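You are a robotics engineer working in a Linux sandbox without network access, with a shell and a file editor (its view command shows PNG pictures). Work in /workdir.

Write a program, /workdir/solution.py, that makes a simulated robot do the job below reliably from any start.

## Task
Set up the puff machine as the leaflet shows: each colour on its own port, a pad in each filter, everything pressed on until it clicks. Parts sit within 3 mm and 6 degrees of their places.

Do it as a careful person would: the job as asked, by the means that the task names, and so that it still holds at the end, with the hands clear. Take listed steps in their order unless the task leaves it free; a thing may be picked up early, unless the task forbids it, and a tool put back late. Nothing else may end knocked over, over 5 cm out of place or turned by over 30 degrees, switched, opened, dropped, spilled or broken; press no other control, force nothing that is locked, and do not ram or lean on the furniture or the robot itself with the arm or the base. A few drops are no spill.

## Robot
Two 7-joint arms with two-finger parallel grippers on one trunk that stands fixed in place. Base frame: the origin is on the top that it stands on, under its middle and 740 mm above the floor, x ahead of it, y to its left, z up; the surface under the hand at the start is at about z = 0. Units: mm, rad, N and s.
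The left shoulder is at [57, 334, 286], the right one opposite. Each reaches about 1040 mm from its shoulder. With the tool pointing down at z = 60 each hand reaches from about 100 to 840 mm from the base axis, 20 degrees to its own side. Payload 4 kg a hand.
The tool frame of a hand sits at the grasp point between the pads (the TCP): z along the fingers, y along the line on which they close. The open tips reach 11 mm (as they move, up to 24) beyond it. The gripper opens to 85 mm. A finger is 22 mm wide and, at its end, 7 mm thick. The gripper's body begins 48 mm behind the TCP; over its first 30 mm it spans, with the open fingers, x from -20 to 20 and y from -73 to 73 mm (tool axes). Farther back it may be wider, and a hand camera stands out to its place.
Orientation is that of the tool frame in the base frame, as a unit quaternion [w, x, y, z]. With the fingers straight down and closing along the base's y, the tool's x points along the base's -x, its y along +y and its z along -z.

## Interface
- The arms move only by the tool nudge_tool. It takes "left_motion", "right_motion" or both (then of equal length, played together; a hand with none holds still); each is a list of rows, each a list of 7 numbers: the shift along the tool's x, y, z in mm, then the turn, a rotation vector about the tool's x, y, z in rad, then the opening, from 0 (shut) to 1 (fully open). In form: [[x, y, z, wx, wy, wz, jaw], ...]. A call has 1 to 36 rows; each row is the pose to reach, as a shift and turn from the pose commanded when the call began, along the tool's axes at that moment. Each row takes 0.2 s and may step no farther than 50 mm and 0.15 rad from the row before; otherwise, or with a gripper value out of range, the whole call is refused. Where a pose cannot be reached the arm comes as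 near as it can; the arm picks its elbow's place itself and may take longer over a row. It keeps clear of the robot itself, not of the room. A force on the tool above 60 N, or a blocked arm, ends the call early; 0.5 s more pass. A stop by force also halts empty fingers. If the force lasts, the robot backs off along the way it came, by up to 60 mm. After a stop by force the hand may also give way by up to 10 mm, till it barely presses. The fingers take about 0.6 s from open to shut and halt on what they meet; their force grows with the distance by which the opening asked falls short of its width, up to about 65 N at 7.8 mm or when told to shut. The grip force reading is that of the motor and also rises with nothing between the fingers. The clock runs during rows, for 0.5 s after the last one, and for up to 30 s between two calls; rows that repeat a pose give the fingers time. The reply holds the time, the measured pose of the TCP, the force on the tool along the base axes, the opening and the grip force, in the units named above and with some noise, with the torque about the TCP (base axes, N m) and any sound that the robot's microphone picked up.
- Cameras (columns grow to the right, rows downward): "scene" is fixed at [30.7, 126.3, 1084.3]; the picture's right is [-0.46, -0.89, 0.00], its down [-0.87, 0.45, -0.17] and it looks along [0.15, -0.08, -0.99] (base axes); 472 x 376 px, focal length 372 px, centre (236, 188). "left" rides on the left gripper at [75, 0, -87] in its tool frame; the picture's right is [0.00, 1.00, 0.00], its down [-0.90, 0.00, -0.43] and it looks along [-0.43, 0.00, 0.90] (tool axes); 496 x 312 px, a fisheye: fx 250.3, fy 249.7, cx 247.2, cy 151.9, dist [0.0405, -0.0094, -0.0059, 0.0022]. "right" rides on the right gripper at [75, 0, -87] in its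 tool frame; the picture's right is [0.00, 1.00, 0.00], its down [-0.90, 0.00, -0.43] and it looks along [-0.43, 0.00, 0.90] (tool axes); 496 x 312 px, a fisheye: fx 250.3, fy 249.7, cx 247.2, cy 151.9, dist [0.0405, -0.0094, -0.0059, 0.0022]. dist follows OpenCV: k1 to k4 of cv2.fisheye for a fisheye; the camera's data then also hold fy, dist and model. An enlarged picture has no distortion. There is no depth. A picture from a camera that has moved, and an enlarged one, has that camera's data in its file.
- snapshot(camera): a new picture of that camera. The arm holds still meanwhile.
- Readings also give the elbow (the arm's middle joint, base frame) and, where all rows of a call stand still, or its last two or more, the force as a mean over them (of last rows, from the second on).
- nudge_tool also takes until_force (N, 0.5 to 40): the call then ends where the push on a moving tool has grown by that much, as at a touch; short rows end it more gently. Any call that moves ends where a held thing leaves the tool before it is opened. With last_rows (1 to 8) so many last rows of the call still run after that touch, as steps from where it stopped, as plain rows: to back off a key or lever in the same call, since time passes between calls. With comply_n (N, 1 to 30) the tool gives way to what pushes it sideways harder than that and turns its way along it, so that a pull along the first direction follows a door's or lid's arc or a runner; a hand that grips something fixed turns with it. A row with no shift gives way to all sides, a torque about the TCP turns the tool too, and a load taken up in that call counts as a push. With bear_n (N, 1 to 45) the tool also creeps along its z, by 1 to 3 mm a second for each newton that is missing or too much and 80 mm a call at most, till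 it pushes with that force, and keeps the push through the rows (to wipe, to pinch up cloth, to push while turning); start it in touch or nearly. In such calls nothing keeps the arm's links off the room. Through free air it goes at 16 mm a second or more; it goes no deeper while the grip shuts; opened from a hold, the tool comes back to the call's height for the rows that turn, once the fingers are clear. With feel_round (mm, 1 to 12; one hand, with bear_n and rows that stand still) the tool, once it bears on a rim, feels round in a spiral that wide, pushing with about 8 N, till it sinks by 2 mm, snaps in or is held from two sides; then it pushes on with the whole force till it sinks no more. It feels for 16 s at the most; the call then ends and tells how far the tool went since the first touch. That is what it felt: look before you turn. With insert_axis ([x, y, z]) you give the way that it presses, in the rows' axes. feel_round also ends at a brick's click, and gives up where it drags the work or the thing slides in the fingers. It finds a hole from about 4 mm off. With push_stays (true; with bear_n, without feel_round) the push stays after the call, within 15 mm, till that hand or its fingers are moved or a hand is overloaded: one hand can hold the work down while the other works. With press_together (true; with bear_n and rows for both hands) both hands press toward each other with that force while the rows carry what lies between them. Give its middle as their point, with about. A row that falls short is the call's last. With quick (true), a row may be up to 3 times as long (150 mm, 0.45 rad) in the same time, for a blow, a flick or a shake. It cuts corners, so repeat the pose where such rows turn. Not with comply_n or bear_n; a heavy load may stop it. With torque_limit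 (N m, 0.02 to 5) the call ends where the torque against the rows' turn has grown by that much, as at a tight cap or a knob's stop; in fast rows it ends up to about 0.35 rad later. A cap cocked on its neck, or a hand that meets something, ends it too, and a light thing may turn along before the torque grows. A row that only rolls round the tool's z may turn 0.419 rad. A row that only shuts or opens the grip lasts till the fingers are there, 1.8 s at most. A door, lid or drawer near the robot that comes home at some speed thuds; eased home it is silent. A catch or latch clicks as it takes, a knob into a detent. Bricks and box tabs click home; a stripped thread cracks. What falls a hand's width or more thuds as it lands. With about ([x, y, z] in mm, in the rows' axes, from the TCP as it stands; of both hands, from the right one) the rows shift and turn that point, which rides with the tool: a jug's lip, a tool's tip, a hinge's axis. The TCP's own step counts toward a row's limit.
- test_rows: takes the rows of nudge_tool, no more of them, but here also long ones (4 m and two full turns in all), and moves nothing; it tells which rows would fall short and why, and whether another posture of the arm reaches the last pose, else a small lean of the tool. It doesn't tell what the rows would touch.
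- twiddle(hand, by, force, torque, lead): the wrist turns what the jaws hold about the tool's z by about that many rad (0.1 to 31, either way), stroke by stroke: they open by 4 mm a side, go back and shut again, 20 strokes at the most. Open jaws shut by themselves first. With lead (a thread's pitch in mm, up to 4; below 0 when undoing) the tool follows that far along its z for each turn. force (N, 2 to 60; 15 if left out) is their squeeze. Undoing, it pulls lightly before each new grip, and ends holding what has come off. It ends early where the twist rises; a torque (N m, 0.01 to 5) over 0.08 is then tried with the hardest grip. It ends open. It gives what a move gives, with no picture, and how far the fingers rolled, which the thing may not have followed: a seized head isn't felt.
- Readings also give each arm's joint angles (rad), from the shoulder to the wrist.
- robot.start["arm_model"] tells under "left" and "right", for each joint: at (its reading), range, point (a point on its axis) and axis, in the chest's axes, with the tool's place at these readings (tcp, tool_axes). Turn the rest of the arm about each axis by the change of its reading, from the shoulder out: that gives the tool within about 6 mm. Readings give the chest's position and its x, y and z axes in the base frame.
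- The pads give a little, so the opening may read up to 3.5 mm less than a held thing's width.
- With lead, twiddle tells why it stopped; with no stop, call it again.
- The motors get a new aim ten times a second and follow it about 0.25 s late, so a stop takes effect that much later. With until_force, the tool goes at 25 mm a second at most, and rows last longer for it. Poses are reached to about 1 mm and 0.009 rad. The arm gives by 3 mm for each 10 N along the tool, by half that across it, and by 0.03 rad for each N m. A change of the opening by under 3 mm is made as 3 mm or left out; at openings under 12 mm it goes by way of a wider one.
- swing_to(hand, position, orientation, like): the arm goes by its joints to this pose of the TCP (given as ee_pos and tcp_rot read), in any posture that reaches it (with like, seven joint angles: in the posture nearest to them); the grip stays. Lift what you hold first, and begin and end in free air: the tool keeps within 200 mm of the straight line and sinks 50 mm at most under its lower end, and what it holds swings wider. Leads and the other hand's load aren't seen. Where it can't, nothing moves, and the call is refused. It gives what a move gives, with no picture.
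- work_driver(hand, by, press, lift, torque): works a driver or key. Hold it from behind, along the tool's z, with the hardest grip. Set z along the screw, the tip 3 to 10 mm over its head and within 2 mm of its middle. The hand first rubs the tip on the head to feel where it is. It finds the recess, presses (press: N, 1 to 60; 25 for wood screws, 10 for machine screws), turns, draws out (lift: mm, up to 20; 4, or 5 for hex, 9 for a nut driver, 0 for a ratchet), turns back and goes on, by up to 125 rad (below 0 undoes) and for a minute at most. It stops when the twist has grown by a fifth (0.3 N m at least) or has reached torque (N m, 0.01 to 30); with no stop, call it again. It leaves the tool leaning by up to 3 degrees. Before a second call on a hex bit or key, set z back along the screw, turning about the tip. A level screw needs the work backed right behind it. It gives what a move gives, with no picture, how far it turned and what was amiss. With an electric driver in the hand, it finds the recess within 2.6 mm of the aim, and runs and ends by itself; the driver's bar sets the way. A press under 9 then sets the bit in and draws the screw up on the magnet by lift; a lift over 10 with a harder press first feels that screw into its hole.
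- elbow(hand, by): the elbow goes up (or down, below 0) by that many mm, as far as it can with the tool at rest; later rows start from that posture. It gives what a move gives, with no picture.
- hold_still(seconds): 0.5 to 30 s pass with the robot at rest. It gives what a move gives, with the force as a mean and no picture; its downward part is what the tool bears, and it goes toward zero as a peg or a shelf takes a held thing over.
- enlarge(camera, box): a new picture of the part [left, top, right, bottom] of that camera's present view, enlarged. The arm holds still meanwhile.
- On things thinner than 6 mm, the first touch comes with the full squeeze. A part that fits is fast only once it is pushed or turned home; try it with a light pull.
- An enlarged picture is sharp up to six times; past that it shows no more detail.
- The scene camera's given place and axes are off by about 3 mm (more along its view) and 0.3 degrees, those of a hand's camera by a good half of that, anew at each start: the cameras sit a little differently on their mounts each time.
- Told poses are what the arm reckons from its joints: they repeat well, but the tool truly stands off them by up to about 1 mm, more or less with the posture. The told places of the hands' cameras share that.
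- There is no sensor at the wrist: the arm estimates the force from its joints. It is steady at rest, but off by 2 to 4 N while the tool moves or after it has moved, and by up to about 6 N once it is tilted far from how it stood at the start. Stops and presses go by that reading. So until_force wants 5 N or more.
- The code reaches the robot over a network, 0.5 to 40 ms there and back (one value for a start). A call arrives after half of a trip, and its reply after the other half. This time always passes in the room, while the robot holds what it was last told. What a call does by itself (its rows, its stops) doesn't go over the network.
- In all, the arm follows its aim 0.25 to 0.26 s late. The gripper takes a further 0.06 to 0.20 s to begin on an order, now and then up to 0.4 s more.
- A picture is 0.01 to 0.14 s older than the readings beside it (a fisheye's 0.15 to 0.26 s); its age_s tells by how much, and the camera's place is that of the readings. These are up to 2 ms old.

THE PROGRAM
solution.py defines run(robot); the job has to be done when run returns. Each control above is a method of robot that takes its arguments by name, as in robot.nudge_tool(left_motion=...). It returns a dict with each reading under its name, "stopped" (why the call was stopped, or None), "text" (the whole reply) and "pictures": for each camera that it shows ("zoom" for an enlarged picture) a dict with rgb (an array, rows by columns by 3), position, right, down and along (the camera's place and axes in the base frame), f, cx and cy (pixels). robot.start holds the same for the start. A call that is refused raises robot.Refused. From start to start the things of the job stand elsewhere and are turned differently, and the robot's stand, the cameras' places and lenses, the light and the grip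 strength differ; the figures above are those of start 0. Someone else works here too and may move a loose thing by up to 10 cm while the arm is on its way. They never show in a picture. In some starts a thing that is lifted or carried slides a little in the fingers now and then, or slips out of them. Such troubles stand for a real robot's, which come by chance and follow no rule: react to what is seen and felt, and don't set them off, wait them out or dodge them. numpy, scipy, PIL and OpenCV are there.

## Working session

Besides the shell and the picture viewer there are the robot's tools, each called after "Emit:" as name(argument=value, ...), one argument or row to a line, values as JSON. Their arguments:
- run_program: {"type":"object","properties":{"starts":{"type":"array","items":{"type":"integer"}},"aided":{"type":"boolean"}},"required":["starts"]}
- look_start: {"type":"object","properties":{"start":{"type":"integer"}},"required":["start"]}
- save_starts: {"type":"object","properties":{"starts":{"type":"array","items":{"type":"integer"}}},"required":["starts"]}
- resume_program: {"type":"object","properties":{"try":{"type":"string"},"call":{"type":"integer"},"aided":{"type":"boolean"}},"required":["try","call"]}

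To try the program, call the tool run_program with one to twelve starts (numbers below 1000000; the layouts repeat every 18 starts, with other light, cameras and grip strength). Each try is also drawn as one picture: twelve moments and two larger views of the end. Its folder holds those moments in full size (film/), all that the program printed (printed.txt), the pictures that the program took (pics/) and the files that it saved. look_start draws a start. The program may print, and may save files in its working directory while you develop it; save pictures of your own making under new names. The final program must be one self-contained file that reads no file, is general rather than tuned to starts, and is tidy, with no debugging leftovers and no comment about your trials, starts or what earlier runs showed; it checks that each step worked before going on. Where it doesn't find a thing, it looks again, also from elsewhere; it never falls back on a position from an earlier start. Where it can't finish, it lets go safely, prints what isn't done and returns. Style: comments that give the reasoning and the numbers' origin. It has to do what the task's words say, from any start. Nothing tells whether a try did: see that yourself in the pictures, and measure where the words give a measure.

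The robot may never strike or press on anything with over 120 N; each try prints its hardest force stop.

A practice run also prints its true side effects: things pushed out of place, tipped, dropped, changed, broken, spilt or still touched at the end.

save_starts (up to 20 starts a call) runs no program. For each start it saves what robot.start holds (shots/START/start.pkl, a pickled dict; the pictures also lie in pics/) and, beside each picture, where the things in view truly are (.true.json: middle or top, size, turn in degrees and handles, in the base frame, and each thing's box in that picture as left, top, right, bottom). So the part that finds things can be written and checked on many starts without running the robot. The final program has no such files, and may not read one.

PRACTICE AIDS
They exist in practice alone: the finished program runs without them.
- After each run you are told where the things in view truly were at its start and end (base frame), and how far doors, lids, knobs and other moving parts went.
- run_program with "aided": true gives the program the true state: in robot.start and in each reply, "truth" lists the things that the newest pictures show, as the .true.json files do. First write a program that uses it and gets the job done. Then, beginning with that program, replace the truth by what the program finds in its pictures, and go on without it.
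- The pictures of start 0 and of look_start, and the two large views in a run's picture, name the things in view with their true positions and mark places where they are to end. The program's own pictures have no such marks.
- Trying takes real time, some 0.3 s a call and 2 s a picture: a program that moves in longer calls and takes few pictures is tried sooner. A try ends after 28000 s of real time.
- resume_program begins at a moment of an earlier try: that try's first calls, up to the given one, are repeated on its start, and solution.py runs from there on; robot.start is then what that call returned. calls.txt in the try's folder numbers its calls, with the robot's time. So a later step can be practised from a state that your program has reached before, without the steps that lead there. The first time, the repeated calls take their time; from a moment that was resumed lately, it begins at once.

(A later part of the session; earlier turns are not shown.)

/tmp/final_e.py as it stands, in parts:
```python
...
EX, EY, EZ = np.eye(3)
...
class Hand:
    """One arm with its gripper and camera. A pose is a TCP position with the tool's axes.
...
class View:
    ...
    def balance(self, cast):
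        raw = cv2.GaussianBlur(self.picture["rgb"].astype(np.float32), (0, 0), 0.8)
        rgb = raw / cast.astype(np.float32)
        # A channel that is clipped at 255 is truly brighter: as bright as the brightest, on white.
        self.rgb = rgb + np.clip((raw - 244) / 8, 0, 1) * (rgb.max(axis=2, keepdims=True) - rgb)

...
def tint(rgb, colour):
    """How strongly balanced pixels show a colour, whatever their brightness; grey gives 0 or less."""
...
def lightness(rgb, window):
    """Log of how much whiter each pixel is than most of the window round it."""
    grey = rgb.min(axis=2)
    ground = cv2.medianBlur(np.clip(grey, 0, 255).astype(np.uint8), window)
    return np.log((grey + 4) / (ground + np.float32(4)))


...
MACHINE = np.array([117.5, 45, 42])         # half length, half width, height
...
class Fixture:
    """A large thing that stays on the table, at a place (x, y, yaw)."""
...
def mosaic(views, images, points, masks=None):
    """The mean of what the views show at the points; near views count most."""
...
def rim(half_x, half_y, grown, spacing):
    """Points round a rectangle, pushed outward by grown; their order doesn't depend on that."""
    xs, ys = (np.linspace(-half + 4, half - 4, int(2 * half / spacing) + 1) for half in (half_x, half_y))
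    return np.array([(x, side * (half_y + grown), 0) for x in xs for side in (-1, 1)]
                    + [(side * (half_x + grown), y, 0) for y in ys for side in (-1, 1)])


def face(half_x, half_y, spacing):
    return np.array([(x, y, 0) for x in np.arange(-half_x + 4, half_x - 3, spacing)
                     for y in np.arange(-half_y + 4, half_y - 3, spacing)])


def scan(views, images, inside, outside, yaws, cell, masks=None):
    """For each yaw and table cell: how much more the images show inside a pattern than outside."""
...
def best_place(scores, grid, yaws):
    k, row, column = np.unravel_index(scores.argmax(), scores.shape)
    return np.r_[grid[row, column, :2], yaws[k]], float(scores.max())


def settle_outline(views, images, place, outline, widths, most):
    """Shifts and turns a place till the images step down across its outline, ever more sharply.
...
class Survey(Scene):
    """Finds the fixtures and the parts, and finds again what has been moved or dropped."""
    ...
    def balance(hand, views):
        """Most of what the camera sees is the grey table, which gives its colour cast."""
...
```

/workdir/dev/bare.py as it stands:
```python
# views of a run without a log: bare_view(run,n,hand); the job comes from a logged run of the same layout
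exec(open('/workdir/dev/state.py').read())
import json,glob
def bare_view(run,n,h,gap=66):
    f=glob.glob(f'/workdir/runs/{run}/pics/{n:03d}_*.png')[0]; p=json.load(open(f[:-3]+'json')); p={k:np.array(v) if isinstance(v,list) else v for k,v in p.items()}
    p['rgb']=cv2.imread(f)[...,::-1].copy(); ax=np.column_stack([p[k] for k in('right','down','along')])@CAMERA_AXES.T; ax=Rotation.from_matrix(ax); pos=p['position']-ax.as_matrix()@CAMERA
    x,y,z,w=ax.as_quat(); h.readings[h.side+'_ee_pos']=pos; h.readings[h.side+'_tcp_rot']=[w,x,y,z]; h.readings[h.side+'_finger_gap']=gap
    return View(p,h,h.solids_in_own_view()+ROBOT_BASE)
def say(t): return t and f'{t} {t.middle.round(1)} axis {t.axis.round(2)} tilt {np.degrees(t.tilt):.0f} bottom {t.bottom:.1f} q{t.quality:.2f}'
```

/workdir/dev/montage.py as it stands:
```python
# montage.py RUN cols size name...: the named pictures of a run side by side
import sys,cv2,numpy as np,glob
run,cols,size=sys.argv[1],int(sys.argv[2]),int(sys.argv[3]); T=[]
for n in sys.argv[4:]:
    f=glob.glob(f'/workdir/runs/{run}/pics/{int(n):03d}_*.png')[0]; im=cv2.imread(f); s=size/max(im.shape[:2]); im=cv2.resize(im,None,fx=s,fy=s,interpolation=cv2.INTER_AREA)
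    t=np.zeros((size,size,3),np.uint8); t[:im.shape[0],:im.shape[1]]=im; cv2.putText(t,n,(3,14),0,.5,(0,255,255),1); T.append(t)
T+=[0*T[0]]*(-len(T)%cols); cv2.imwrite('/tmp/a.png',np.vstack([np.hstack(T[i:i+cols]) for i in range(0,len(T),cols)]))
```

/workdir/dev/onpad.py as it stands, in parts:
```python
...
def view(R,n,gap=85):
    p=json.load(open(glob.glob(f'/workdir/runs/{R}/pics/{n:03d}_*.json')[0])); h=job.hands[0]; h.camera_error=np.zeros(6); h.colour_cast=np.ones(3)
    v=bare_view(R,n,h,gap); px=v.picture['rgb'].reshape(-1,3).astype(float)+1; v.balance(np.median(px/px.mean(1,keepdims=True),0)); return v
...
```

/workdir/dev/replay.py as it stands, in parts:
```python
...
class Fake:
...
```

View /tmp/a.png

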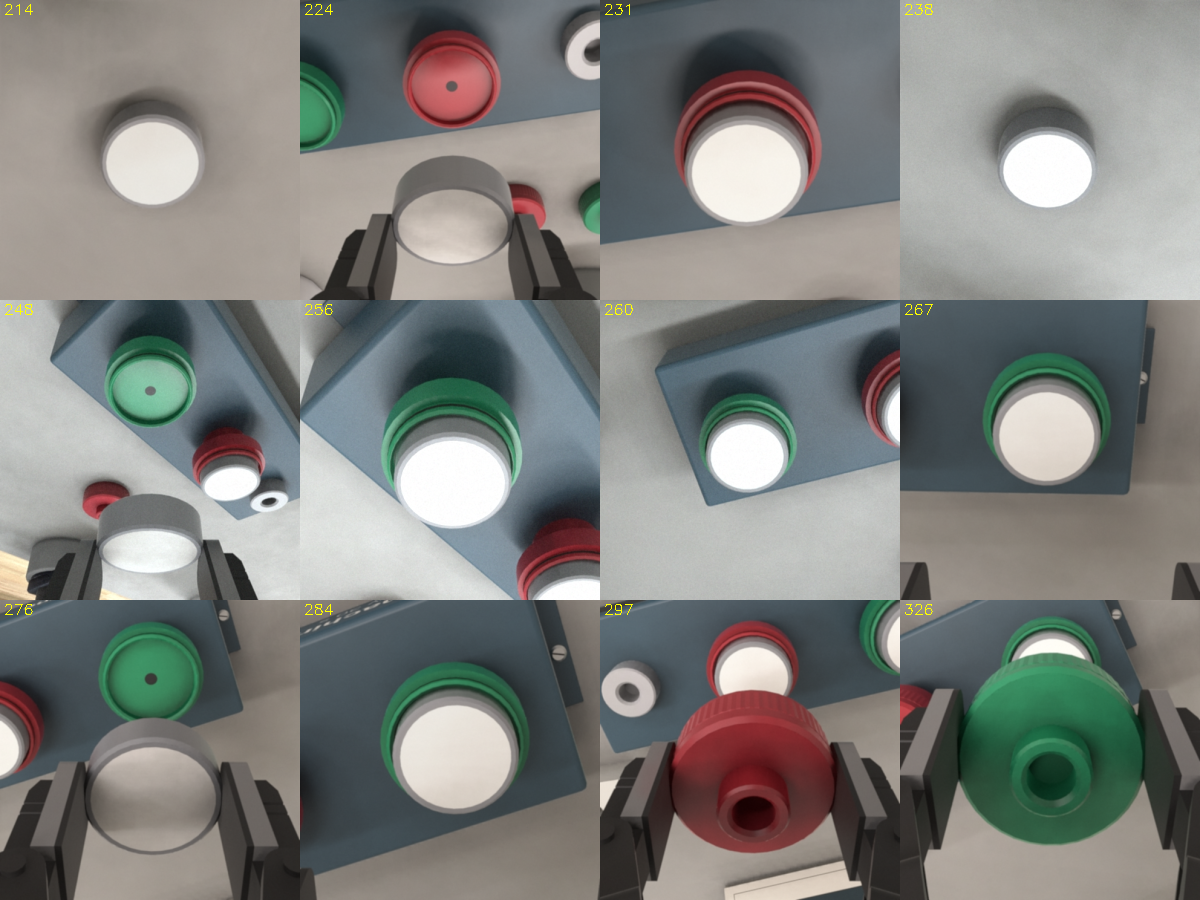

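Emit:
run_program(
  starts=[9001,9019,9037,9011,9012,9014,9015,9016,9017,9004,9013,9002],
)

```text
start 9001: the program ran to its end; ended at 1203 s after 607 calls; force stops 0; side effects: none; picture: runs/031_start9001/film.png
truly, at the start (base frame, mm): filter pad middle [367.0, 121.0, 7.0], turned 73.0 degrees; filter pad middle [381.0, -150.0, 7.0], turned -52.0 degrees; green filter cup middle [262.0, 101.0, 15.0], turned 151.0 degrees; green filter cover middle [154.0, -447.0, 15.0], turned 128.0 degrees; green seal middle [248.0, -354.0, 10.0], turned 156.0 degrees; green e-cigarette middle [300.0, 270.0, 56.0], turned -90.0 degrees; red filter cup middle [367.0, -194.0, 15.0], turned 25.0 degrees; red filter cover middle [158.0, -12.0, 15.0], turned 11.0 degrees; red seal middle [361.0, 112.0, 23.0], turned 179.0 degrees; red e-cigarette middle [289.0, -392.0, 56.0], turned -92.0 degrees; flow tube middle [287.0, -437.0, 58.0], turned -92.0 degrees; puff machine leaflet middle [584.0, -68.0, 133.0], turned -82.0 degrees; parts block middle [290.0, -347.0, 12.0], turned -92.0 degrees; parts block middle [300.0, 225.0, 12.0], turned -90.0 degrees
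truly, at the end (base frame, mm): green filter cup middle [265.0, 28.0, 59.0], turned 89.0 degrees; green filter cover middle [265.0, 28.0, 83.0], turned 127.0 degrees; green seal middle [574.0, 286.0, 10.0], turned 14.0 degrees; green e-cigarette middle [300.0, 270.0, 56.0], turned -90.0 degrees; red filter cup middle [265.0, -58.0, 59.0], turned 40.0 degrees; red filter cover middle [265.0, -58.0, 83.0], turned 36.0 degrees; red seal middle [265.0, -58.0, 101.0], turned 56.0 degrees; red e-cigarette middle [265.0, -58.0, 151.0], turned -122.0 degrees; flow tube middle [265.0, -134.0, 91.0], turned -104.0 degrees; puff machine leaflet middle [584.0, -68.0, 133.0], turned -82.0 degrees; parts block middle [300.0, 225.0, 12.0], turned -90.0 degrees
Trying again: the fingers shut to 12.7 mm on the red seal.
Trying again: lifting the green seal was stopped: stopped in row 4 (left hand): the held thing left the tool; the commanded pose is now the measured one.
Trying again: the fingers shut to 23.2 mm on the green seal.
Trying again: the left hand was stopped on its way: stopped in row 12 (left hand): the held thing left the tool; the commanded pose is now the measured one.
Trying again: the fingers shut to 12.7 mm on the green seal.
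Trying again: the green seal does not sit at its place.
Trying again: the green seal is no longer where it was.
Trying again: no hand has room to take the green seal.
Trying again: no hand has room to take the green seal.
Trying again: seen from close by, the green seal has no room for the right hand.
Trying again: the fingers shut to 12.5 mm on the green seal.
Trying again: lifting the green seal was stopped: stopped in row 4 (left hand): the held thing left the tool; the commanded pose is now the measured one.
Not done: the seal over the green port.
Not done: the e-cigarette over the green port.

start 9019: the program ran to its end; ended at 848 s after 486 calls; force stops 0; side effects: none; picture: runs/031_start9019/film.png
truly, at the start (base frame, mm): filter pad middle [367.0, 121.0, 7.0], turned 73.0 degrees; filter pad middle [381.0, -150.0, 7.0], turned -52.0 degrees; green filter cup middle [262.0, 101.0, 15.0], turned 151.0 degrees; green filter cover middle [155.0, -447.0, 15.0], turned 128.0 degrees; green seal middle [248.0, -354.0, 10.0], turned 156.0 degrees; green e-cigarette middle [300.0, 270.0, 56.0], turned -90.0 degrees; red filter cup middle [367.0, -194.0, 15.0], turned 25.0 degrees; red filter cover middle [158.0, -12.0, 15.0], turned 11.0 degrees; red seal middle [361.0, 112.0, 23.0], turned 179.0 degrees; red e-cigarette middle [289.0, -392.0, 56.0], turned -92.0 degrees; flow tube middle [287.0, -437.0, 58.0], turned -92.0 degrees; puff machine leaflet middle [584.0, -68.0, 133.0], turned -82.0 degrees; parts block middle [290.0, -347.0, 12.0], turned -92.0 degrees; parts block middle [300.0, 225.0, 12.0], turned -90.0 degrees
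truly, at the end (base frame, mm): filter pad middle [265.0, 29.0, 75.0], turned 98.0 degrees; filter pad middle [265.0, -57.0, 75.0], turned -26.0 degrees; green filter cup middle [265.0, 28.0, 59.0], turned 90.0 degrees; green filter cover middle [265.0, 28.0, 83.0], turned 128.0 degrees; green seal middle [265.0, 28.0, 101.0], turned 35.0 degrees; green e-cigarette middle [265.0, 28.0, 151.0], turned -88.0 degrees; red filter cup middle [265.0, -58.0, 59.0], turned -15.0 degrees; red filter cover middle [265.0, -58.0, 83.0], turned -4.0 degrees; red seal middle [265.0, -58.0, 101.0], turned 35.0 degrees; red e-cigarette middle [265.0, -58.0, 151.0], turned -100.0 degrees; flow tube middle [265.0, -134.0, 90.0], turned -103.0 degrees; puff machine leaflet middle [584.0, -68.0, 133.0], turned -82.0 degrees

start 9037: the program ran to its end; ended at 953 s after 570 calls; force stops 0; side effects: none; picture: runs/031_start9037/film.png
truly, at the start (base frame, mm): filter pad middle [367.0, 121.0, 7.0], turned 73.0 degrees; filter pad middle [381.0, -150.0, 7.0], turned -52.0 degrees; green filter cup middle [262.0, 101.0, 15.0], turned 151.0 degrees; green filter cover middle [154.0, -447.0, 15.0], turned 128.0 degrees; green seal middle [248.0, -354.0, 10.0], turned 156.0 degrees; green e-cigarette middle [300.0, 270.0, 56.0], turned -90.0 degrees; red filter cup middle [367.0, -194.0, 15.0], turned 25.0 degrees; red filter cover middle [158.0, -12.0, 15.0], turned 11.0 degrees; red seal middle [361.0, 112.0, 23.0], turned 179.0 degrees; red e-cigarette middle [289.0, -392.0, 56.0], turned -92.0 degrees; flow tube middle [287.0, -437.0, 58.0], turned -92.0 degrees; puff machine leaflet middle [584.0, -68.0, 133.0], turned -82.0 degrees; parts block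 middle [290.0, -347.0, 12.0], turned -92.0 degrees; parts block middle [300.0, 225.0, 12.0], turned -90.0 degrees
truly, at the end (base frame, mm): green filter cup middle [265.0, 28.0, 59.0], turned 90.0 degrees; green filter cover middle [265.0, 28.0, 83.0], turned 128.0 degrees; green seal middle [265.0, 28.0, 101.0], turned 23.0 degrees; green e-cigarette middle [265.0, 28.0, 152.0], turned -88.0 degrees; red filter cup middle [265.0, -58.0, 59.0], turned 45.0 degrees; red filter cover middle [265.0, -58.0, 83.0], turned -9.0 degrees; red seal middle [265.0, -58.0, 101.0], turned 36.0 degrees; red e-cigarette middle [265.0, -58.0, 151.0], turned -101.0 degrees; flow tube middle [265.0, -134.0, 90.0], turned -108.0 degrees; puff machine leaflet middle [584.0, -68.0, 133.0], turned -82.0 degrees
Trying again: the green seal does not sit at its place.
Trying again: the green seal is no longer where it was.

start 9011: the program ran to its end; ended at 715 s after 459 calls; force stops 0; side effects: none; picture: runs/031_start9011/film.png
truly, at the start (base frame, mm): filter pad middle [366.0, 193.0, 7.0], turned -16.0 degrees; filter pad middle [103.0, -167.0, 7.0], turned -93.0 degrees; green filter cup middle [125.0, 143.0, 15.0], turned -151.0 degrees; green filter cover middle [372.0, 47.0, 15.0], turned -111.0 degrees; green seal middle [158.0, 52.0, 10.0], turned 141.0 degrees; green e-cigarette middle [274.0, 370.0, 56.0], turned -93.0 degrees; red filter cup middle [162.0, -143.0, 15.0], turned 130.0 degrees; red filter cover middle [138.0, -21.0, 15.0], turned -55.0 degrees; red seal middle [386.0, 376.0, 9.0], turned 160.0 degrees; red e-cigarette middle [368.0, -259.0, 56.0], turned -106.0 degrees; flow tube middle [356.0, -302.0, 58.0],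 turned -106.0 degrees; puff machine leaflet middle [591.0, -79.0, 133.0], turned -85.0 degrees; parts block middle [272.0, 325.0, 12.0], turned -93.0 degrees; parts block middle [381.0, -216.0, 12.0], turned -106.0 degrees
truly, at the end (base frame, mm): filter pad middle [265.0, 42.0, 75.0], turned -56.0 degrees; filter pad middle [266.0, 128.0, 75.0], turned -94.0 degrees; green filter cup middle [265.0, 128.0, 59.0], turned -151.0 degrees; green filter cover middle [265.0, 128.0, 83.0], turned -82.0 degrees; green seal middle [265.0, 128.0, 101.0], turned 67.0 degrees; green e-cigarette middle [265.0, 128.0, 151.0], turned -89.0 degrees; red filter cup middle [265.0, 42.0, 59.0], turned 121.0 degrees; red filter cover middle [265.0, 42.0, 83.0], turned -90.0 degrees; red seal middle [265.0, 42.0, 101.0], turned 58.0 degrees; red e-cigarette middle [265.0, 42.0, 151.0], turned -104.0 degrees; flow tube middle [265.0, -34.0, 90.0], turned -104.0 degrees

start 9012: the program ran to its end; ended at 941 s after 587 calls; force stops 0; side effects: none; picture: runs/031_start9012/film.png
truly, at the start (base frame, mm): filter pad middle [157.0, 115.0, 7.0], turned -98.0 degrees; filter pad middle [287.0, -486.0, 7.0], turned 86.0 degrees; green filter cup middle [408.0, 2.0, 15.0], turned 90.0 degrees; green filter cover middle [277.0, -408.0, 15.0], turned 50.0 degrees; green seal middle [152.0, -323.0, 10.0], turned -28.0 degrees; green e-cigarette middle [290.0, 330.0, 56.0], turned -106.0 degrees; red filter cup middle [157.0, 45.0, 15.0], turned 111.0 degrees; red filter cover middle [406.0, 281.0, 15.0], turned 89.0 degrees; red seal middle [389.0, 132.0, 9.0], turned 173.0 degrees; red e-cigarette middle [431.0, -302.0, 56.0], turned -69.0 degrees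; flow tube middle [448.0, -344.0, 58.0], turned -69.0 degrees; parts block middle [415.0, -260.0, 12.0], turned -69.0 degrees; puff machine leaflet middle [600.0, 21.0, 133.0], turned -91.0 degrees
truly, at the end (base frame, mm): filter pad middle [315.0, -8.0, 75.0], turned -100.0 degrees; green filter cup middle [315.0, 78.0, 59.0], turned 87.0 degrees; green filter cover middle [315.0, 78.0, 83.0], turned 30.0 degrees; green seal middle [315.0, 78.0, 101.0], turned -104.0 degrees; green e-cigarette middle [315.0, 78.0, 152.0], turned -104.0 degrees; red filter cup middle [315.0, -8.0, 59.0], turned 113.0 degrees; red filter cover middle [315.0, -8.0, 83.0], turned 88.0 degrees; red seal middle [315.0, -8.0, 101.0], turned -52.0 degrees; red e-cigarette middle [314.0, -8.0, 151.0], turned 162.0 degrees; flow tube middle [315.0, -84.0, 90.0], turned -45.0 degrees
Trying again: the red e-cigarette does not sit at its place.
Trying again: the red e-cigarette does not sit at its place.
Trying again: the red e-cigarette does not show in the fingers.
Trying again: the red e-cigarette is no longer where it was.

start 9014: the program ran to its end; ended at 825 s after 500 calls; force stops 0; side effects: none; picture: runs/031_start9014/film.png
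truly, at the start (base frame, mm): filter pad middle [149.0, 243.0, 7.0], turned -166.0 degrees; filter pad middle [452.0, -192.0, 7.0], turned -7.0 degrees; green filter cup middle [425.0, 233.0, 15.0], turned 155.0 degrees; green filter cover middle [204.0, -8.0, 15.0], turned 171.0 degrees; green seal middle [163.0, -183.0, 10.0], turned -7.0 degrees; green e-cigarette middle [293.0, 271.0, 56.0], turned -72.0 degrees; red filter cup middle [228.0, -404.0, 15.0], turned -162.0 degrees; red filter cover middle [422.0, -40.0, 15.0], turned 47.0 degrees; red seal middle [183.0, 189.0, 10.0], turned 86.0 degrees; red e-cigarette middle [308.0, -418.0, 56.0], turned -91.0 degrees; flow tube middle [307.0, -463.0, 58.0], turned -91.0 degrees; parts block middle [309.0, -373.0, 12.0], turned -91.0 degrees; puff machine leaflet middle [599.0, -87.0, 133.0], turned -91.0 degrees; parts block middle [307.0, 228.0, 12.0], turned -72.0 degrees
truly, at the end (base frame, mm): filter pad middle [315.0, 28.0, 75.0], turned -170.0 degrees; filter pad middle [316.0, -58.0, 75.0], turned -33.0 degrees; green filter cup middle [315.0, 28.0, 59.0], turned 133.0 degrees; green filter cover middle [315.0, 28.0, 83.0], turned -174.0 degrees; green seal middle [315.0, 28.0, 101.0], turned -95.0 degrees; green e-cigarette middle [315.0, 28.0, 151.0], turned -68.0 degrees; red filter cup middle [315.0, -58.0, 59.0], turned -117.0 degrees; red filter cover middle [315.0, -58.0, 83.0], turned 72.0 degrees; red seal middle [315.0, -58.0, 101.0], turned 73.0 degrees; red e-cigarette middle [316.0, -58.0, 151.0], turned -97.0 degrees; flow tube middle [315.0, -134.0, 90.0], turned -51.0 degrees
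Trying again: the fingers shut to 0.0 mm on the green cup.
Trying again: the green cup is no longer where it was.
Trying again: the red seal does not show in the fingers.

start 9015: the program ran to its end; ended at 742 s after 474 calls; force stops 0; side effects: none; picture: runs/031_start9015/film.png
truly, at the start (base frame, mm): filter pad middle [206.0, 380.0, 7.0], turned -46.0 degrees; filter pad middle [433.0, -45.0, 7.0], turned 83.0 degrees; green filter cup middle [179.0, 288.0, 15.0], turned -105.0 degrees; green filter cover middle [146.0, -50.0, 15.0], turned 147.0 degrees; green seal middle [161.0, -219.0, 10.0], turned 29.0 degrees; green e-cigarette middle [404.0, 328.0, 56.0], turned -71.0 degrees; red filter cup middle [369.0, -417.0, 15.0], turned 43.0 degrees; red filter cover middle [410.0, 64.0, 15.0], turned -71.0 degrees; red seal middle [319.0, 414.0, 9.0], turned 162.0 degrees; red e-cigarette middle [420.0, -350.0, 56.0], turned -85.0 degrees; flow tube middle [424.0, -395.0, 58.0], turned -85.0 degrees; parts block middle [419.0, 285.0, 12.0], turned -71.0 degrees; puff machine leaflet middle [611.0, 25.0, 133.0], turned -84.0 degrees; parts block middle [416.0, -305.0, 12.0], turned -85.0 degrees
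truly, at the end (base frame, mm): filter pad middle [315.0, -7.0, 75.0], turned 82.0 degrees; green filter cup middle [315.0, 78.0, 59.0], turned -110.0 degrees; green filter cover middle [315.0, 78.0, 83.0], turned 142.0 degrees; green seal middle [315.0, 78.0, 101.0], turned -29.0 degrees; green e-cigarette middle [314.0, 78.0, 151.0], turned -156.0 degrees; red filter cup middle [315.0, -8.0, 59.0], turned 113.0 degrees; red filter cover middle [315.0, -8.0, 83.0], turned -72.0 degrees; red seal middle [315.0, -8.0, 101.0], turned 152.0 degrees; red e-cigarette middle [315.0, -8.0, 151.0], turned 6.0 degrees; flow tube middle [315.0, -84.0, 90.0], turned -82.0 degrees

start 9016: the program ran to its end; ended at 706 s after 473 calls; force stops 0; side effects: none; picture: runs/031_start9016/film.png
truly, at the start (base frame, mm): filter pad middle [787.0, 249.0, 7.0], turned -45.0 degrees; filter pad middle [268.0, -30.0, 7.0], turned -47.0 degrees; green filter cup middle [571.0, 167.0, 15.0], turned 174.0 degrees; green filter cover middle [388.0, 149.0, 15.0], turned 9.0 degrees; green seal middle [422.0, 67.0, 9.0], turned 18.0 degrees; green e-cigarette middle [872.0, 13.0, 56.0], turned -176.0 degrees; red filter cup middle [490.0, -44.0, 15.0], turned 119.0 degrees; red filter cover middle [636.0, -39.0, 15.0], turned 28.0 degrees; red seal middle [895.0, 126.0, 9.0], turned 49.0 degrees; red e-cigarette middle [282.0, -144.0, 56.0], turned -171.0 degrees; flow tube middle [237.0, -151.0, 58.0], turned -171.0 degrees; parts block middle [326.0, -137.0, 12.0], turned -171.0 degrees; puff machine leaflet middle [686.0, -269.0, 133.0], turned 179.0 degrees
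truly, at the end (base frame, mm): filter pad middle [628.0, 35.0, 75.0], turned -44.0 degrees; filter pad middle [542.0, 35.0, 75.0], turned 8.0 degrees; green filter cup middle [628.0, 35.0, 59.0], turned -171.0 degrees; green filter cover middle [628.0, 35.0, 83.0], turned 9.0 degrees; green seal middle [628.0, 35.0, 101.0], turned 173.0 degrees; green e-cigarette middle [628.0, 35.0, 152.0], turned -169.0 degrees; red filter cup middle [542.0, 35.0, 59.0], turned 139.0 degrees; red filter cover middle [542.0, 35.0, 83.0], turned -8.0 degrees; red seal middle [542.0, 35.0, 101.0], turned -79.0 degrees; red e-cigarette middle [542.0, 35.0, 152.0], turned -106.0 degrees; flow tube middle [466.0, 35.0, 90.0], turned -107.0 degrees; parts block middle [326.0, -138.0, 12.0], turned -171.0 degrees

start 9017: the program ran to its end; ended at 670 s after 440 calls; force stops 0; side effects: none; picture: runs/031_start9017/film.png
truly, at the start (base frame, mm): filter pad middle [232.0, 257.0, 7.0], turned -17.0 degrees; filter pad middle [442.0, -249.0, 7.0], turned 47.0 degrees; green filter cup middle [413.0, 296.0, 16.0], turned 99.0 degrees; green filter cover middle [419.0, -97.0, 15.0], turned 81.0 degrees; green seal middle [404.0, -65.0, 9.0], turned 114.0 degrees; green e-cigarette middle [413.0, 380.0, 56.0], turned -119.0 degrees; red filter cup middle [195.0, -159.0, 15.0], turned -99.0 degrees; red filter cover middle [202.0, 117.0, 15.0], turned 49.0 degrees; red seal middle [422.0, 117.0, 10.0], turned -159.0 degrees; red e-cigarette middle [337.0, -209.0, 56.0], turned -88.0 degrees; flow tube middle [339.0, -254.0, 58.0], turned -88.0 degrees; parts block middle [335.0, -164.0, 12.0], turned -88.0 degrees; parts block middle [391.0, 341.0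, 12.0], turned -119.0 degrees; puff machine leaflet middle [608.0, 184.0, 133.0], turned -82.0 degrees
truly, at the end (base frame, mm): filter pad middle [315.0, 177.0, 75.0], turned -28.0 degrees; filter pad middle [315.0, 92.0, 75.0], turned 137.0 degrees; green filter cup middle [315.0, 178.0, 59.0], turned 20.0 degrees; green filter cover middle [315.0, 178.0, 83.0], turned 141.0 degrees; green seal middle [315.0, 178.0, 101.0], turned 44.0 degrees; green e-cigarette middle [315.0, 178.0, 151.0], turned -161.0 degrees; red filter cup middle [315.0, 92.0, 59.0], turned -99.0 degrees; red filter cover middle [315.0, 92.0, 83.0], turned 24.0 degrees; red seal middle [315.0, 92.0, 101.0], turned -134.0 degrees; red e-cigarette middle [315.0, 92.0, 151.0], turned -21.0 degrees; flow tube middle [315.0, 16.0, 90.0], turned -88.0 degrees

start 9004: the program ran to its end; ended at 751 s after 497 calls; force stops 0; side effects: none; picture: runs/031_start9004/film.png
truly, at the start (base frame, mm): filter pad middle [139.0, 274.0, 7.0], turned 132.0 degrees; filter pad middle [260.0, -237.0, 7.0], turned -122.0 degrees; green filter cup middle [354.0, 247.0, 16.0], turned -166.0 degrees; green filter cover middle [169.0, 188.0, 15.0], turned -83.0 degrees; green seal middle [346.0, -362.0, 10.0], turned 12.0 degrees; green e-cigarette middle [330.0, 412.0, 56.0], turned -76.0 degrees; red filter cup middle [267.0, -324.0, 15.0], turned 41.0 degrees; red filter cover middle [459.0, 129.0, 15.0], turned -40.0 degrees; red seal middle [195.0, 375.0, 9.0], turned -68.0 degrees; red e-cigarette middle [482.0, -102.0, 56.0], turned -69.0 degrees; flow tube middle [497.0, -145.0, 58.0], turned -69.0 degrees; puff machine leaflet middle [653.0, 85.0, 133.0],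 turned -87.0 degrees; parts block middle [341.0, 368.0, 12.0], turned -76.0 degrees; parts block middle [466.0, -60.0, 12.0], turned -69.0 degrees
truly, at the end (base frame, mm): filter pad middle [315.0, 178.0, 75.0], turned 118.0 degrees; filter pad middle [314.0, 93.0, 75.0], turned -136.0 degrees; green filter cup middle [315.0, 178.0, 59.0], turned 170.0 degrees; green filter cover middle [315.0, 178.0, 83.0], turned -83.0 degrees; green seal middle [315.0, 178.0, 101.0], turned -165.0 degrees; green e-cigarette middle [315.0, 178.0, 151.0], turned -73.0 degrees; red filter cup middle [315.0, 92.0, 59.0], turned 24.0 degrees; red filter cover middle [315.0, 92.0, 83.0], turned -5.0 degrees; red seal middle [315.0, 92.0, 101.0], turned -133.0 degrees; red e-cigarette middle [315.0, 92.0, 151.0], turned -55.0 degrees; flow tube middle [315.0, 16.0, 90.0], turned -11.0 degrees

start 9013: the program ran to its end; ended at 558 s after 304 calls; force stops 0; side effects: none; picture: runs/031_start9013/film.png
truly, at the start (base frame, mm): filter pad middle [137.0, 173.0, 7.0], turned 162.0 degrees; filter pad middle [489.0, -413.0, 7.0], turned -108.0 degrees; green filter cup middle [410.0, -204.0, 15.0], turned -131.0 degrees; green filter cover middle [139.0, -409.0, 15.0], turned -141.0 degrees; green seal middle [197.0, -616.0, 10.0], turned 28.0 degrees; green e-cigarette middle [403.0, 89.0, 56.0], turned -119.0 degrees; red filter cup middle [207.0, -248.0, 15.0], turned 1.0 degrees; red filter cover middle [148.0, -132.0, 15.0], turned 98.0 degrees; red seal middle [137.0, 135.0, 9.0], turned -109.0 degrees; red e-cigarette middle [343.0, -531.0, 56.0], turned -94.0 degrees; flow tube middle [339.0, -576.0, 58.0], turned -94.0 degrees; puff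 machine leaflet middle [599.0, -137.0, 133.0], turned -84.0 degrees; parts block middle [382.0, 49.0, 12.0], turned -119.0 degrees; parts block middle [346.0, -486.0, 12.0], turned -94.0 degrees
truly, at the end (base frame, mm): filter pad middle [137.0, 173.0, 7.0], turned 162.0 degrees; filter pad middle [489.0, -413.0, 7.0], turned -108.0 degrees; green filter cup middle [410.0, -204.0, 15.0], turned -131.0 degrees; green filter cover middle [139.0, -409.0, 15.0], turned -141.0 degrees; green seal middle [197.0, -616.0, 10.0], turned 28.0 degrees; green e-cigarette middle [403.0, 89.0, 56.0], turned -119.0 degrees; red filter cup middle [207.0, -248.0, 15.0], turned 1.0 degrees; red filter cover middle [148.0, -132.0, 15.0], turned 98.0 degrees; red seal middle [137.0, 135.0, 9.0], turned -109.0 degrees; red e-cigarette middle [343.0, -531.0, 56.0], turned -94.0 degrees; flow tube middle [339.0, -576.0, 58.0], turned -94.0 degrees; parts block middle [382.0, 49.0, 12.0], turned -119.0 degrees; puff machine leaflet middle [599.0, -137.0, 133.0], turned -84.0 degrees
Looking round again: the machine was not found.
Looking round again: the machine was not found.
Looking round again: the machine was not found.
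Not done: the cup over the red port.
Not done: the cup over the green port.
Not done: the pad over the red port.
Not done: the pad over the green port.
Not done: the cover over the red port.
Not done: the cover over the green port.
Not done: the seal over the red port.
Not done: the seal over the green port.
Not done: the e-cigarette over the red port.
Not done: the e-cigarette over the green port.
Not done: the flow tube over the white port.

start 9002: the program ran to its end; ended at 762 s after 513 calls; force stops 0; side effects: none; picture: runs/031_start9002/film.png
truly, at the start (base frame, mm): filter pad middle [810.0, 112.0, 7.0], turned 59.0 degrees; filter pad middle [196.0, 82.0, 7.0], turned 126.0 degrees; green filter cup middle [722.0, -94.0, 15.0], turned 15.0 degrees; green filter cover middle [532.0, 208.0, 15.0], turned -65.0 degrees; green seal middle [596.0, -22.0, 9.0], turned 82.0 degrees; green e-cigarette middle [910.0, 7.0, 56.0], turned 174.0 degrees; red filter cup middle [646.0, 109.0, 15.0], turned 165.0 degrees; red filter cover middle [916.0, -159.0, 15.0], turned 156.0 degrees; red seal middle [706.0, 56.0, 9.0], turned 43.0 degrees; red e-cigarette middle [209.0, -109.0, 56.0], turned -155.0 degrees; flow tube middle [168.0, -128.0, 58.0], turned -155.0 degrees; puff machine leaflet middle [602.0, -278.0, 133.0], turned 169.0 degrees; parts block middle [249.0, -90.0, 12.0], turned -155.0 degrees
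truly, at the end (base frame, mm): filter pad middle [629.0, 35.0, 75.0], turned 14.0 degrees; filter pad middle [542.0, 36.0, 75.0], turned 118.0 degrees; green filter cup middle [628.0, 35.0, 59.0], turned 15.0 degrees; green filter cover middle [628.0, 35.0, 83.0], turned -40.0 degrees; green seal middle [628.0, 35.0, 101.0], turned 114.0 degrees; green e-cigarette middle [627.0, 35.0, 151.0], turned -171.0 degrees; red filter cup middle [542.0, 35.0, 59.0], turned 170.0 degrees; red filter cover middle [542.0, 35.0, 83.0], turned 131.0 degrees; red seal middle [542.0, 35.0, 101.0], turned -100.0 degrees; red e-cigarette middle [541.0, 35.0, 152.0], turned -97.0 degrees; flow tube middle [466.0, 35.0, 90.0], turned -110.0 degrees
```

```bash
cd /workdir; ls runs/031_start9013/pics | grep png | head -24 | tr '\n' ' '; sed -n 68,205p src/f_fixtures.py; python dev/montage.py 031_start9013 3 440 $(ls runs/031_start9013/pics | grep png | sed -n 4,11p | cut -c1-3)
```

```text
000_left.png 000_right.png 000_scene.png 019_left.png 023_left.png 026_left.png 030_left.png 043_right.png 046_right.png 050_right.png 054_right.png 062_left.png 066_left.png 069_left.png 073_left.png 083_right.png 086_right.png 090_right.png 093_right.png 099_left.png 103_left.png 106_left.png 110_left.png 117_right.png def scan(views, images, inside, outside, yaws, cell, masks=None):
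    """For each yaw and table cell: how much more the images show inside a pattern than outside."""
    grid = table_grid(cell)
    points = np.vstack([inside, outside])
    weights = np.r_[np.full(len(inside), 1 / len(inside)), np.full(len(outside), -1 / len(outside))]
    reach = int(np.hypot(points[:, 0], points[:, 1]).max() / cell) + 2
    scores = np.zeros((len(yaws), *grid.shape[:2]), np.float32)
    heights = points[:, 2].round()
    for height in np.unique(heights):
        layer = mosaic(views, images, grid + height * EZ, masks)
        for k, yaw in enumerate(yaws):
            kernel = np.zeros((2 * reach + 1, 2 * reach + 1), np.float32)
            cells = np.round(points[heights == height] @ about_z(yaw).T / cell).astype(int) + reach
            np.add.at(kernel, (cells[:, 0], cells[:, 1]), weights[heights == height])
            scores[k] += cv2.filter2D(layer, -1, kernel, borderType=cv2.BORDER_CONSTANT)
    return scores, grid


def best_place(scores, grid, yaws):
    k, row, column = np.unravel_index(scores.argmax(), scores.shape)
    return np.r_[grid[row, column, :2], yaws[k]], float(scores.max())


def settle_outline(views, images, place, outline, widths, most):
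    """Shifts and turns a place till the images step down across its outline, ever more sharply.

    outline(grown) gives its points; a step counts up to most. Returns the place and the mean step.
    """
    steps = np.array(list(itertools.product((0, -0.5, 0.5, -1, 1), repeat=3)))
    for width in widths:
        pairs = np.array([outline(-width), outline(width)])
        tried = place + steps * width * (1, 1, 1 / np.hypot(pairs[..., 0], pairs[..., 1]).max())
        inner, outer = (points @ np.swapaxes(about_z(tried[:, 2]), 1, 2) + tried[:, None] * (1, 1, 0)
                        for points in pairs)
        total, count = 0, 1e-9
        for view, image in zip(views, images):
            seen = np.minimum(view.sample(view.free, inner), view.sample(view.free, outer)).min(axis=0) > 0.99
            step = np.clip(view.sample(image, inner) - view.sample(image, outer), -most / 4, most)
            total, count = total + (step * seen).sum(axis=1), count + seen.sum()
        place = tried[np.argmax(total)]
    return place, float(np.max(total) / count)


def find_machine(views):
    """The slate-blue box and its three ports by colour, or None."""
    blue = [np.clip(tint(view.rgb, "blue"), 0, 0.2) for view in views]
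    yaws, top = np.radians(np.arange(0, 180, 4)), MACHINE[2] * EZ
    scores, grid = scan(views, blue, face(*MACHINE[:2], 5) + top, rim(*MACHINE[:2], 20, 5) + top, yaws, 5)
    place, score = best_place(scores, grid, yaws)
    if score < 0.05:
        return None
    place, _ = settle_outline(views, blue, place, lambda grown: rim(*MACHINE[:2], grown, 8) + top, (8, 5, 3), 0.2)
    machine = Fixture("machine", place)
    tops = machine.origin + (np.mgrid[-110:110:1.0, -35:35:1.0, 55:56].reshape(3, 220, 70).T @ machine.axes.T)
    ring = cv2.circle(np.zeros((33, 33), np.float32), (16, 16), 11, 1, 8)
    ports = {}
    for colour in ("red", "green", "white"):
        images = [lightness(view.rgb, 31) if colour == "white" else tint(view.rgb, colour) for view in views]
        shown = cv2.filter2D(mosaic(views, images, tops), -1, ring / ring.sum(), borderType=cv2.BORDER_CONSTANT)
        if shown.max() < 0.1:
            return None
        ports[colour] = tops[np.unravel_index(shown.argmax(), shown.shape)] * (1, 1, 0) + top
    return machine, ports


def find_leaflet(views, machine):
    """The one large slanted face that is full of print, or None."""
    greys = [view.rgb.mean(axis=2) + 5 for view in views]
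    paper = [cv2.morphologyEx(grey, cv2.MORPH_CLOSE, np.ones((15, 15))) for grey in greys]
    ink = [np.clip(1 - grey / blank - 0.08, 0, 0.25) for grey, blank in zip(greys, paper)]
    masks = [view.clear_of(view.robot_solids + machine.solids()) for view in views]

    def on_board(points):
        points = (points + BOARD[1] / 2 * EY) @ BOARD_AXES.T
        return np.column_stack([points[:, :2], np.maximum(points[:, 2], 0)])

    def outline(grown, spacing=14):
        return on_board(rim(BOARD[0], BOARD[1] / 2, grown, spacing))

    inside = on_board(face(BOARD[0], BOARD[1] / 2, 36))
    inside = np.vstack([inside, inside + 12 * EX, inside + 24 * EX])
    yaws = np.radians(np.arange(0, 360, 6))
    scores, grid = scan(views, ink, inside, np.vstack([outline(25, 36), outline(50, 36)]), yaws, 10, masks)
    for k, yaw in enumerate(yaws):      # it is there to be read: its face is toward the machine
        scores[k][(machine.origin - grid) @ about_z(yaw)[:, 1] > -50] = 0
    place, score = best_place(scores, grid, yaws)
    if score < 0.015:
        return None
    place, _ = settle_outline(views, [np.log(blank) for blank in paper], place, outline,
                              (24, 24, 16, 16, 10, 6, 4, 3), 0.2)
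    return Fixture("leaflet", place)


def block_outline(grown):
    return rim(*BLOCK[:2], grown, 6) + BLOCK[2] * EZ


def find_blocks(views, others):
    """Long pale tops, at most two."""
    solids = [solid for other in others for solid in other.solids()]
    masks = [view.clear_of(view.robot_solids + solids) for view in views]
    pale = [np.clip(lightness(view.rgb, 71), -0.05, 0.25) for view in views]
    yaws = np.radians(np.arange(0, 180, 4))
    scores, grid = scan(views, pale, face(*BLOCK[:2], 4) + BLOCK[2] * EZ, block_outline(12), yaws, 4, masks)
    blocks = []
    for _ in range(6):
        place, score = best_place(scores, grid, yaws)
        if score < 0.08 or len(blocks) == 2:
            break
        place, step = settle_outline(views, [np.log(view.rgb.min(axis=2) + 4) for view in views], place,
                                     block_outline, (6, 4, 3, 2), 0.3)
        block = Fixture("block", place)
        scores[:, (np.abs((grid - block.origin) @ block.axes)[..., :2] < BLOCK[:2] + (70, 25)).all(axis=-1)] = 0
        if step > 0.1:
            blocks.append(block)
    return blocks


def find_table(views, fixtures, known):
    """Goes outward from known points on the table to its edges; gives two opposite corners.

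    The table is a plain rectangle square to the machine. At its edge, whether a wall or a drop
    lies beyond, the shade steps by 8 % and more along a straight line; on its top by under 3 %.
    """
    axes, solids = fixtures[0].axes[:, :2], [solid for fixture in fixtures for solid in fixture.solids()]
    masks = [view.clear_of(view.robot_solids + solids) for view in views]
    bounds = np.array([(known @ axes).min(axis=0), (known @ axes).max(axis=0)])
    corners = bounds.copy()
    for end, k in itertools.product((0, 1), repeat=2):
        outward = bounds[end, k] + (2 * end - 1) * np.arange(-8, 500, 4.0)
        points = outward[:, None, None] * axes[:, k] + np.arange(*bounds[:, 1 - k], 20)[:, None] * axes[:, 1 - k]
        shades = np.ma.hstack([np.ma.array(np.log(view.sample(view.rgb, points) + 5),
                                           mask=np.dstack([view.sample(mask, points) < 0.99] * 3))
                               for view, mask in zip(views, masks)])
        steps = np.abs(shades[4:] - shades[:-4]).max(axis=2)
        plain = (np.ma.median(steps, axis=1).filled(1) < 0.035) & (steps.count(axis=1) > 12)
        corners[end, k] = outward[2 + np.cumprod(plain).sum()]
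    return corners @ axes.T
```

View /tmp/a.png

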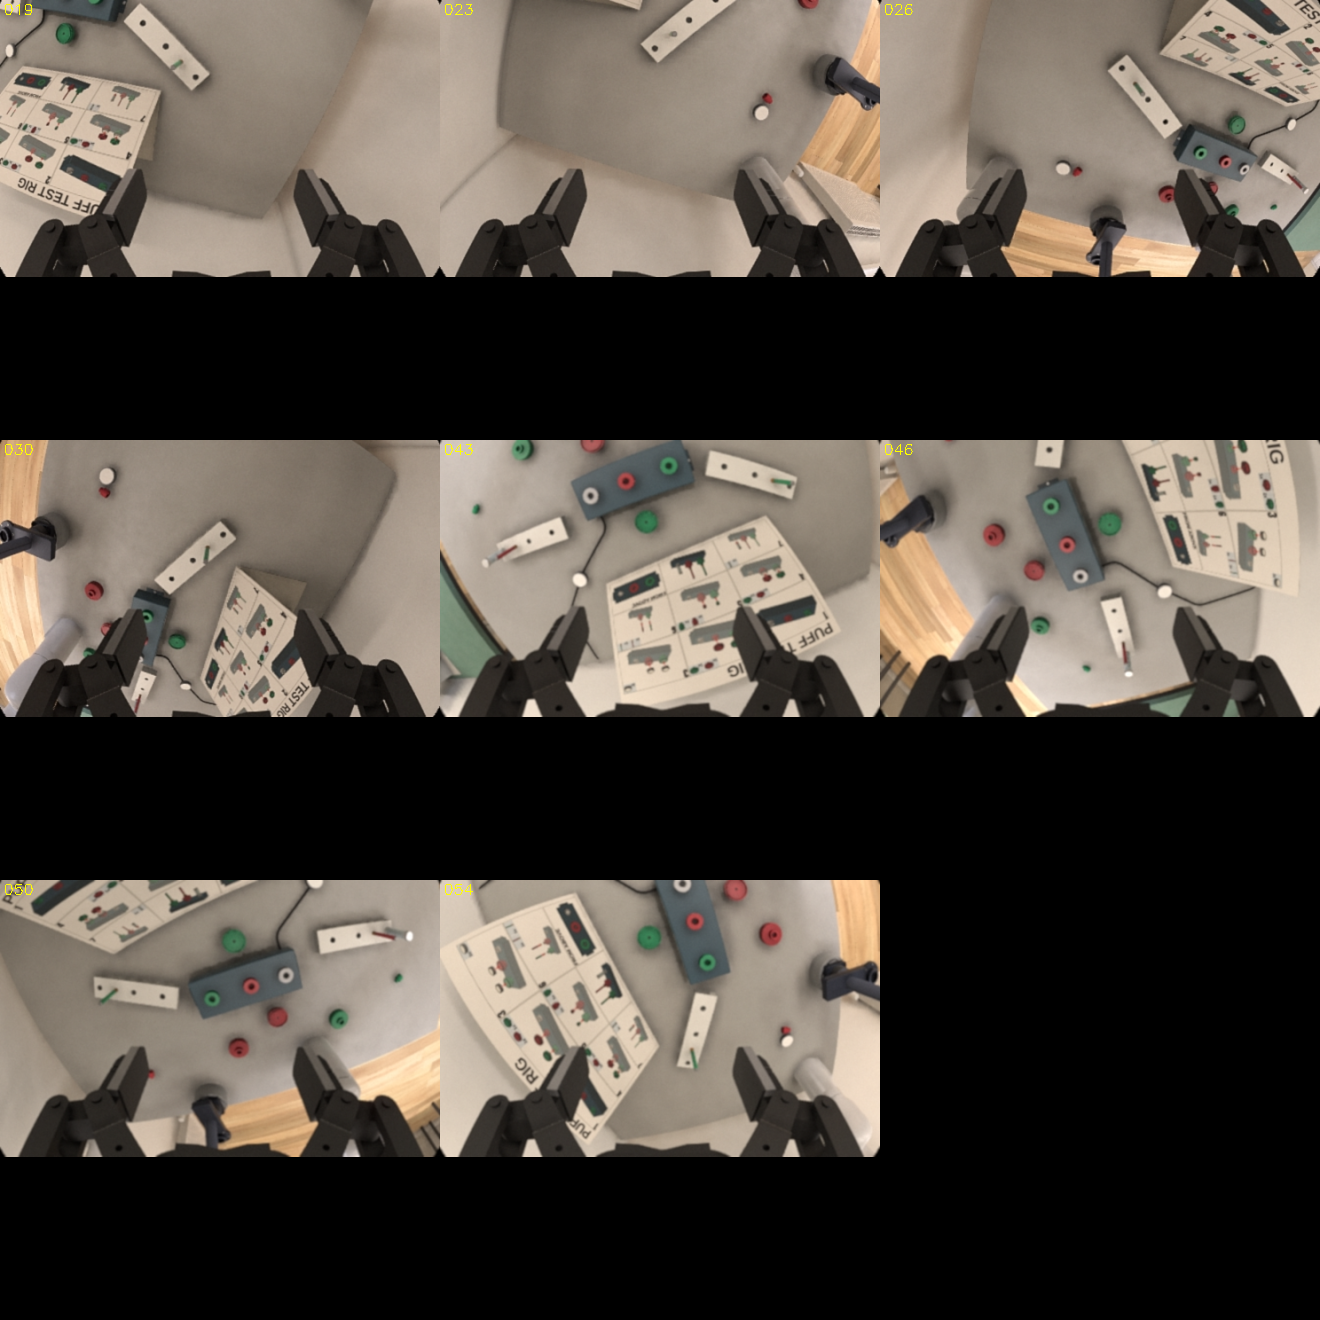

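```bash
cd /workdir; cat > dev/panos.py <<'E'
# the first panorama of any run, from its saved pictures
exec(open('/workdir/dev/bare.py').read())
import os
def first_views(run,count=8):
    fake=Fake('020_start1'); rd=dict(fake.log[0]); hands={s:Hand(None,rd,s) for s in('left','right')}
    names=[os.path.basename(f)[:-4] for f in sorted(glob.glob(f'/workdir/runs/{run}/pics/*.png'))][3:3+count]
    V=[bare_view(run,int(n[:3]),hands[n[4:]],85) for n in names]
    for h in hands.values(): Survey.balance(h,[v for v in V if v.hand is h])
    return V
RUNS=[os.path.basename(d) for d in sorted(glob.glob('/workdir/runs/0[23]*')) if os.path.basename(d)[:3] in('024','026','027','029','030','031') or os.path.basename(d)[:3]>'031']
E
cat > /tmp/p1.py <<'E'
exec(open('/workdir/dev/panos.py').read())
for run in RUNS[::-1][int(sys.argv[1])::2]:
    views=first_views(run)
    blue = [np.clip(tint(view.rgb, "blue"), 0, 0.2) for view in views]
    yaws, top = np.radians(np.arange(0, 180, 4)), MACHINE[2] * EZ
    scores, grid = scan(views, blue, face(*MACHINE[:2], 5) + top, rim(*MACHINE[:2], 20, 5) + top, yaws, 5)
    place, score = best_place(scores, grid, yaws)
    place, _ = settle_outline(views, blue, place, lambda grown: rim(*MACHINE[:2], grown, 8) + top, (8, 5, 3), 0.2)
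    machine = Fixture("machine", place)
    tops = machine.origin + (np.mgrid[-110:110:1.0, -35:35:1.0, 55:56].reshape(3, 220, 70).T @ machine.axes.T)
    ring = cv2.circle(np.zeros((33, 33), np.float32), (16, 16), 11, 1, 8); o=[]
    for colour in ("red", "green", "white","white2"):
        if colour=='white2':
            m=mosaic(views,[np.log(v.rgb.min(axis=2)+4) for v in views],tops); m-=np.median(m)
        else: m=mosaic(views,[lightness(view.rgb, 31) if colour == "white" else tint(view.rgb, colour) for view in views], tops)
        shown = cv2.filter2D(m, -1, ring / ring.sum(), borderType=cv2.BORDER_CONSTANT)
        p=(tops[np.unravel_index(shown.argmax(), shown.shape)]-machine.origin)@machine.axes
        o.append(f'{shown.max():.2f}@{p[0]:.0f},{p[1]:.0f}')
    print(run[4:],f'{score:.3f}',*o,flush=True)
E
(OMP_NUM_THREADS=1 python /tmp/p1.py 0 > /tmp/r0.txt 2>&1 & OMP_NUM_THREADS=1 python /tmp/p1.py 1 > /tmp/r1.txt 2>&1; wait); cat /tmp/r0.txt /tmp/r1.txt > /tmp/r.txt; wc -l /tmp/r.txt; for k in 2 3 4 5 6; do echo col $k; sort -k$k,$k /tmp/r.txt | head -4; done
```

```text
72 /tmp/r.txt
col 2
start8023 0.098 0.37@-10,1 0.15@77,1 0.45@-86,1 0.58@-87,2
start605 0.101 0.41@-8,0 0.13@78,-1 0.54@-84,1 0.56@-85,2
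start9037 0.101 0.41@-9,-0 0.16@77,-1 0.57@-84,2 0.72@-84,2
start2011 0.102 0.39@-7,0 0.15@78,0 0.53@-83,1 0.67@-83,2
col 3
start9013 0.125 -0.01@-110,-35 0.04@84,-21 0.06@24,-24 0.28@-84,-20
start1009 0.157 0.00@103,-33 0.01@-110,-13 0.05@-98,-25 0.15@-99,-14
start8023 0.098 0.37@-10,1 0.15@77,1 0.45@-86,1 0.58@-87,2
start2011 0.102 0.39@-7,0 0.15@78,0 0.53@-83,1 0.67@-83,2
col 4
start1009 0.157 0.00@103,-33 0.01@-110,-13 0.05@-98,-25 0.15@-99,-14
start9013 0.125 -0.01@-110,-35 0.04@84,-21 0.06@24,-24 0.28@-84,-20
start9002 0.124 0.44@-8,-2 0.13@76,-3 0.74@-82,-2 0.70@-82,-2
start605 0.101 0.41@-8,0 0.13@78,-1 0.54@-84,1 0.56@-85,2
col 5
start1009 0.157 0.00@103,-33 0.01@-110,-13 0.05@-98,-25 0.15@-99,-14
start9013 0.125 -0.01@-110,-35 0.04@84,-21 0.06@24,-24 0.28@-84,-20
start8023 0.098 0.37@-10,1 0.15@77,1 0.45@-86,1 0.58@-87,2
start2011 0.102 0.39@-7,0 0.15@78,0 0.53@-83,1 0.67@-83,2
col 6
start1009 0.157 0.00@103,-33 0.01@-110,-13 0.05@-98,-25 0.15@-99,-14
start9013 0.125 -0.01@-110,-35 0.04@84,-21 0.06@24,-24 0.28@-84,-20
start605 0.101 0.41@-8,0 0.13@78,-1 0.54@-84,1 0.56@-85,2
start8023 0.098 0.37@-10,1 0.15@77,1 0.45@-86,1 0.58@-87,2
```

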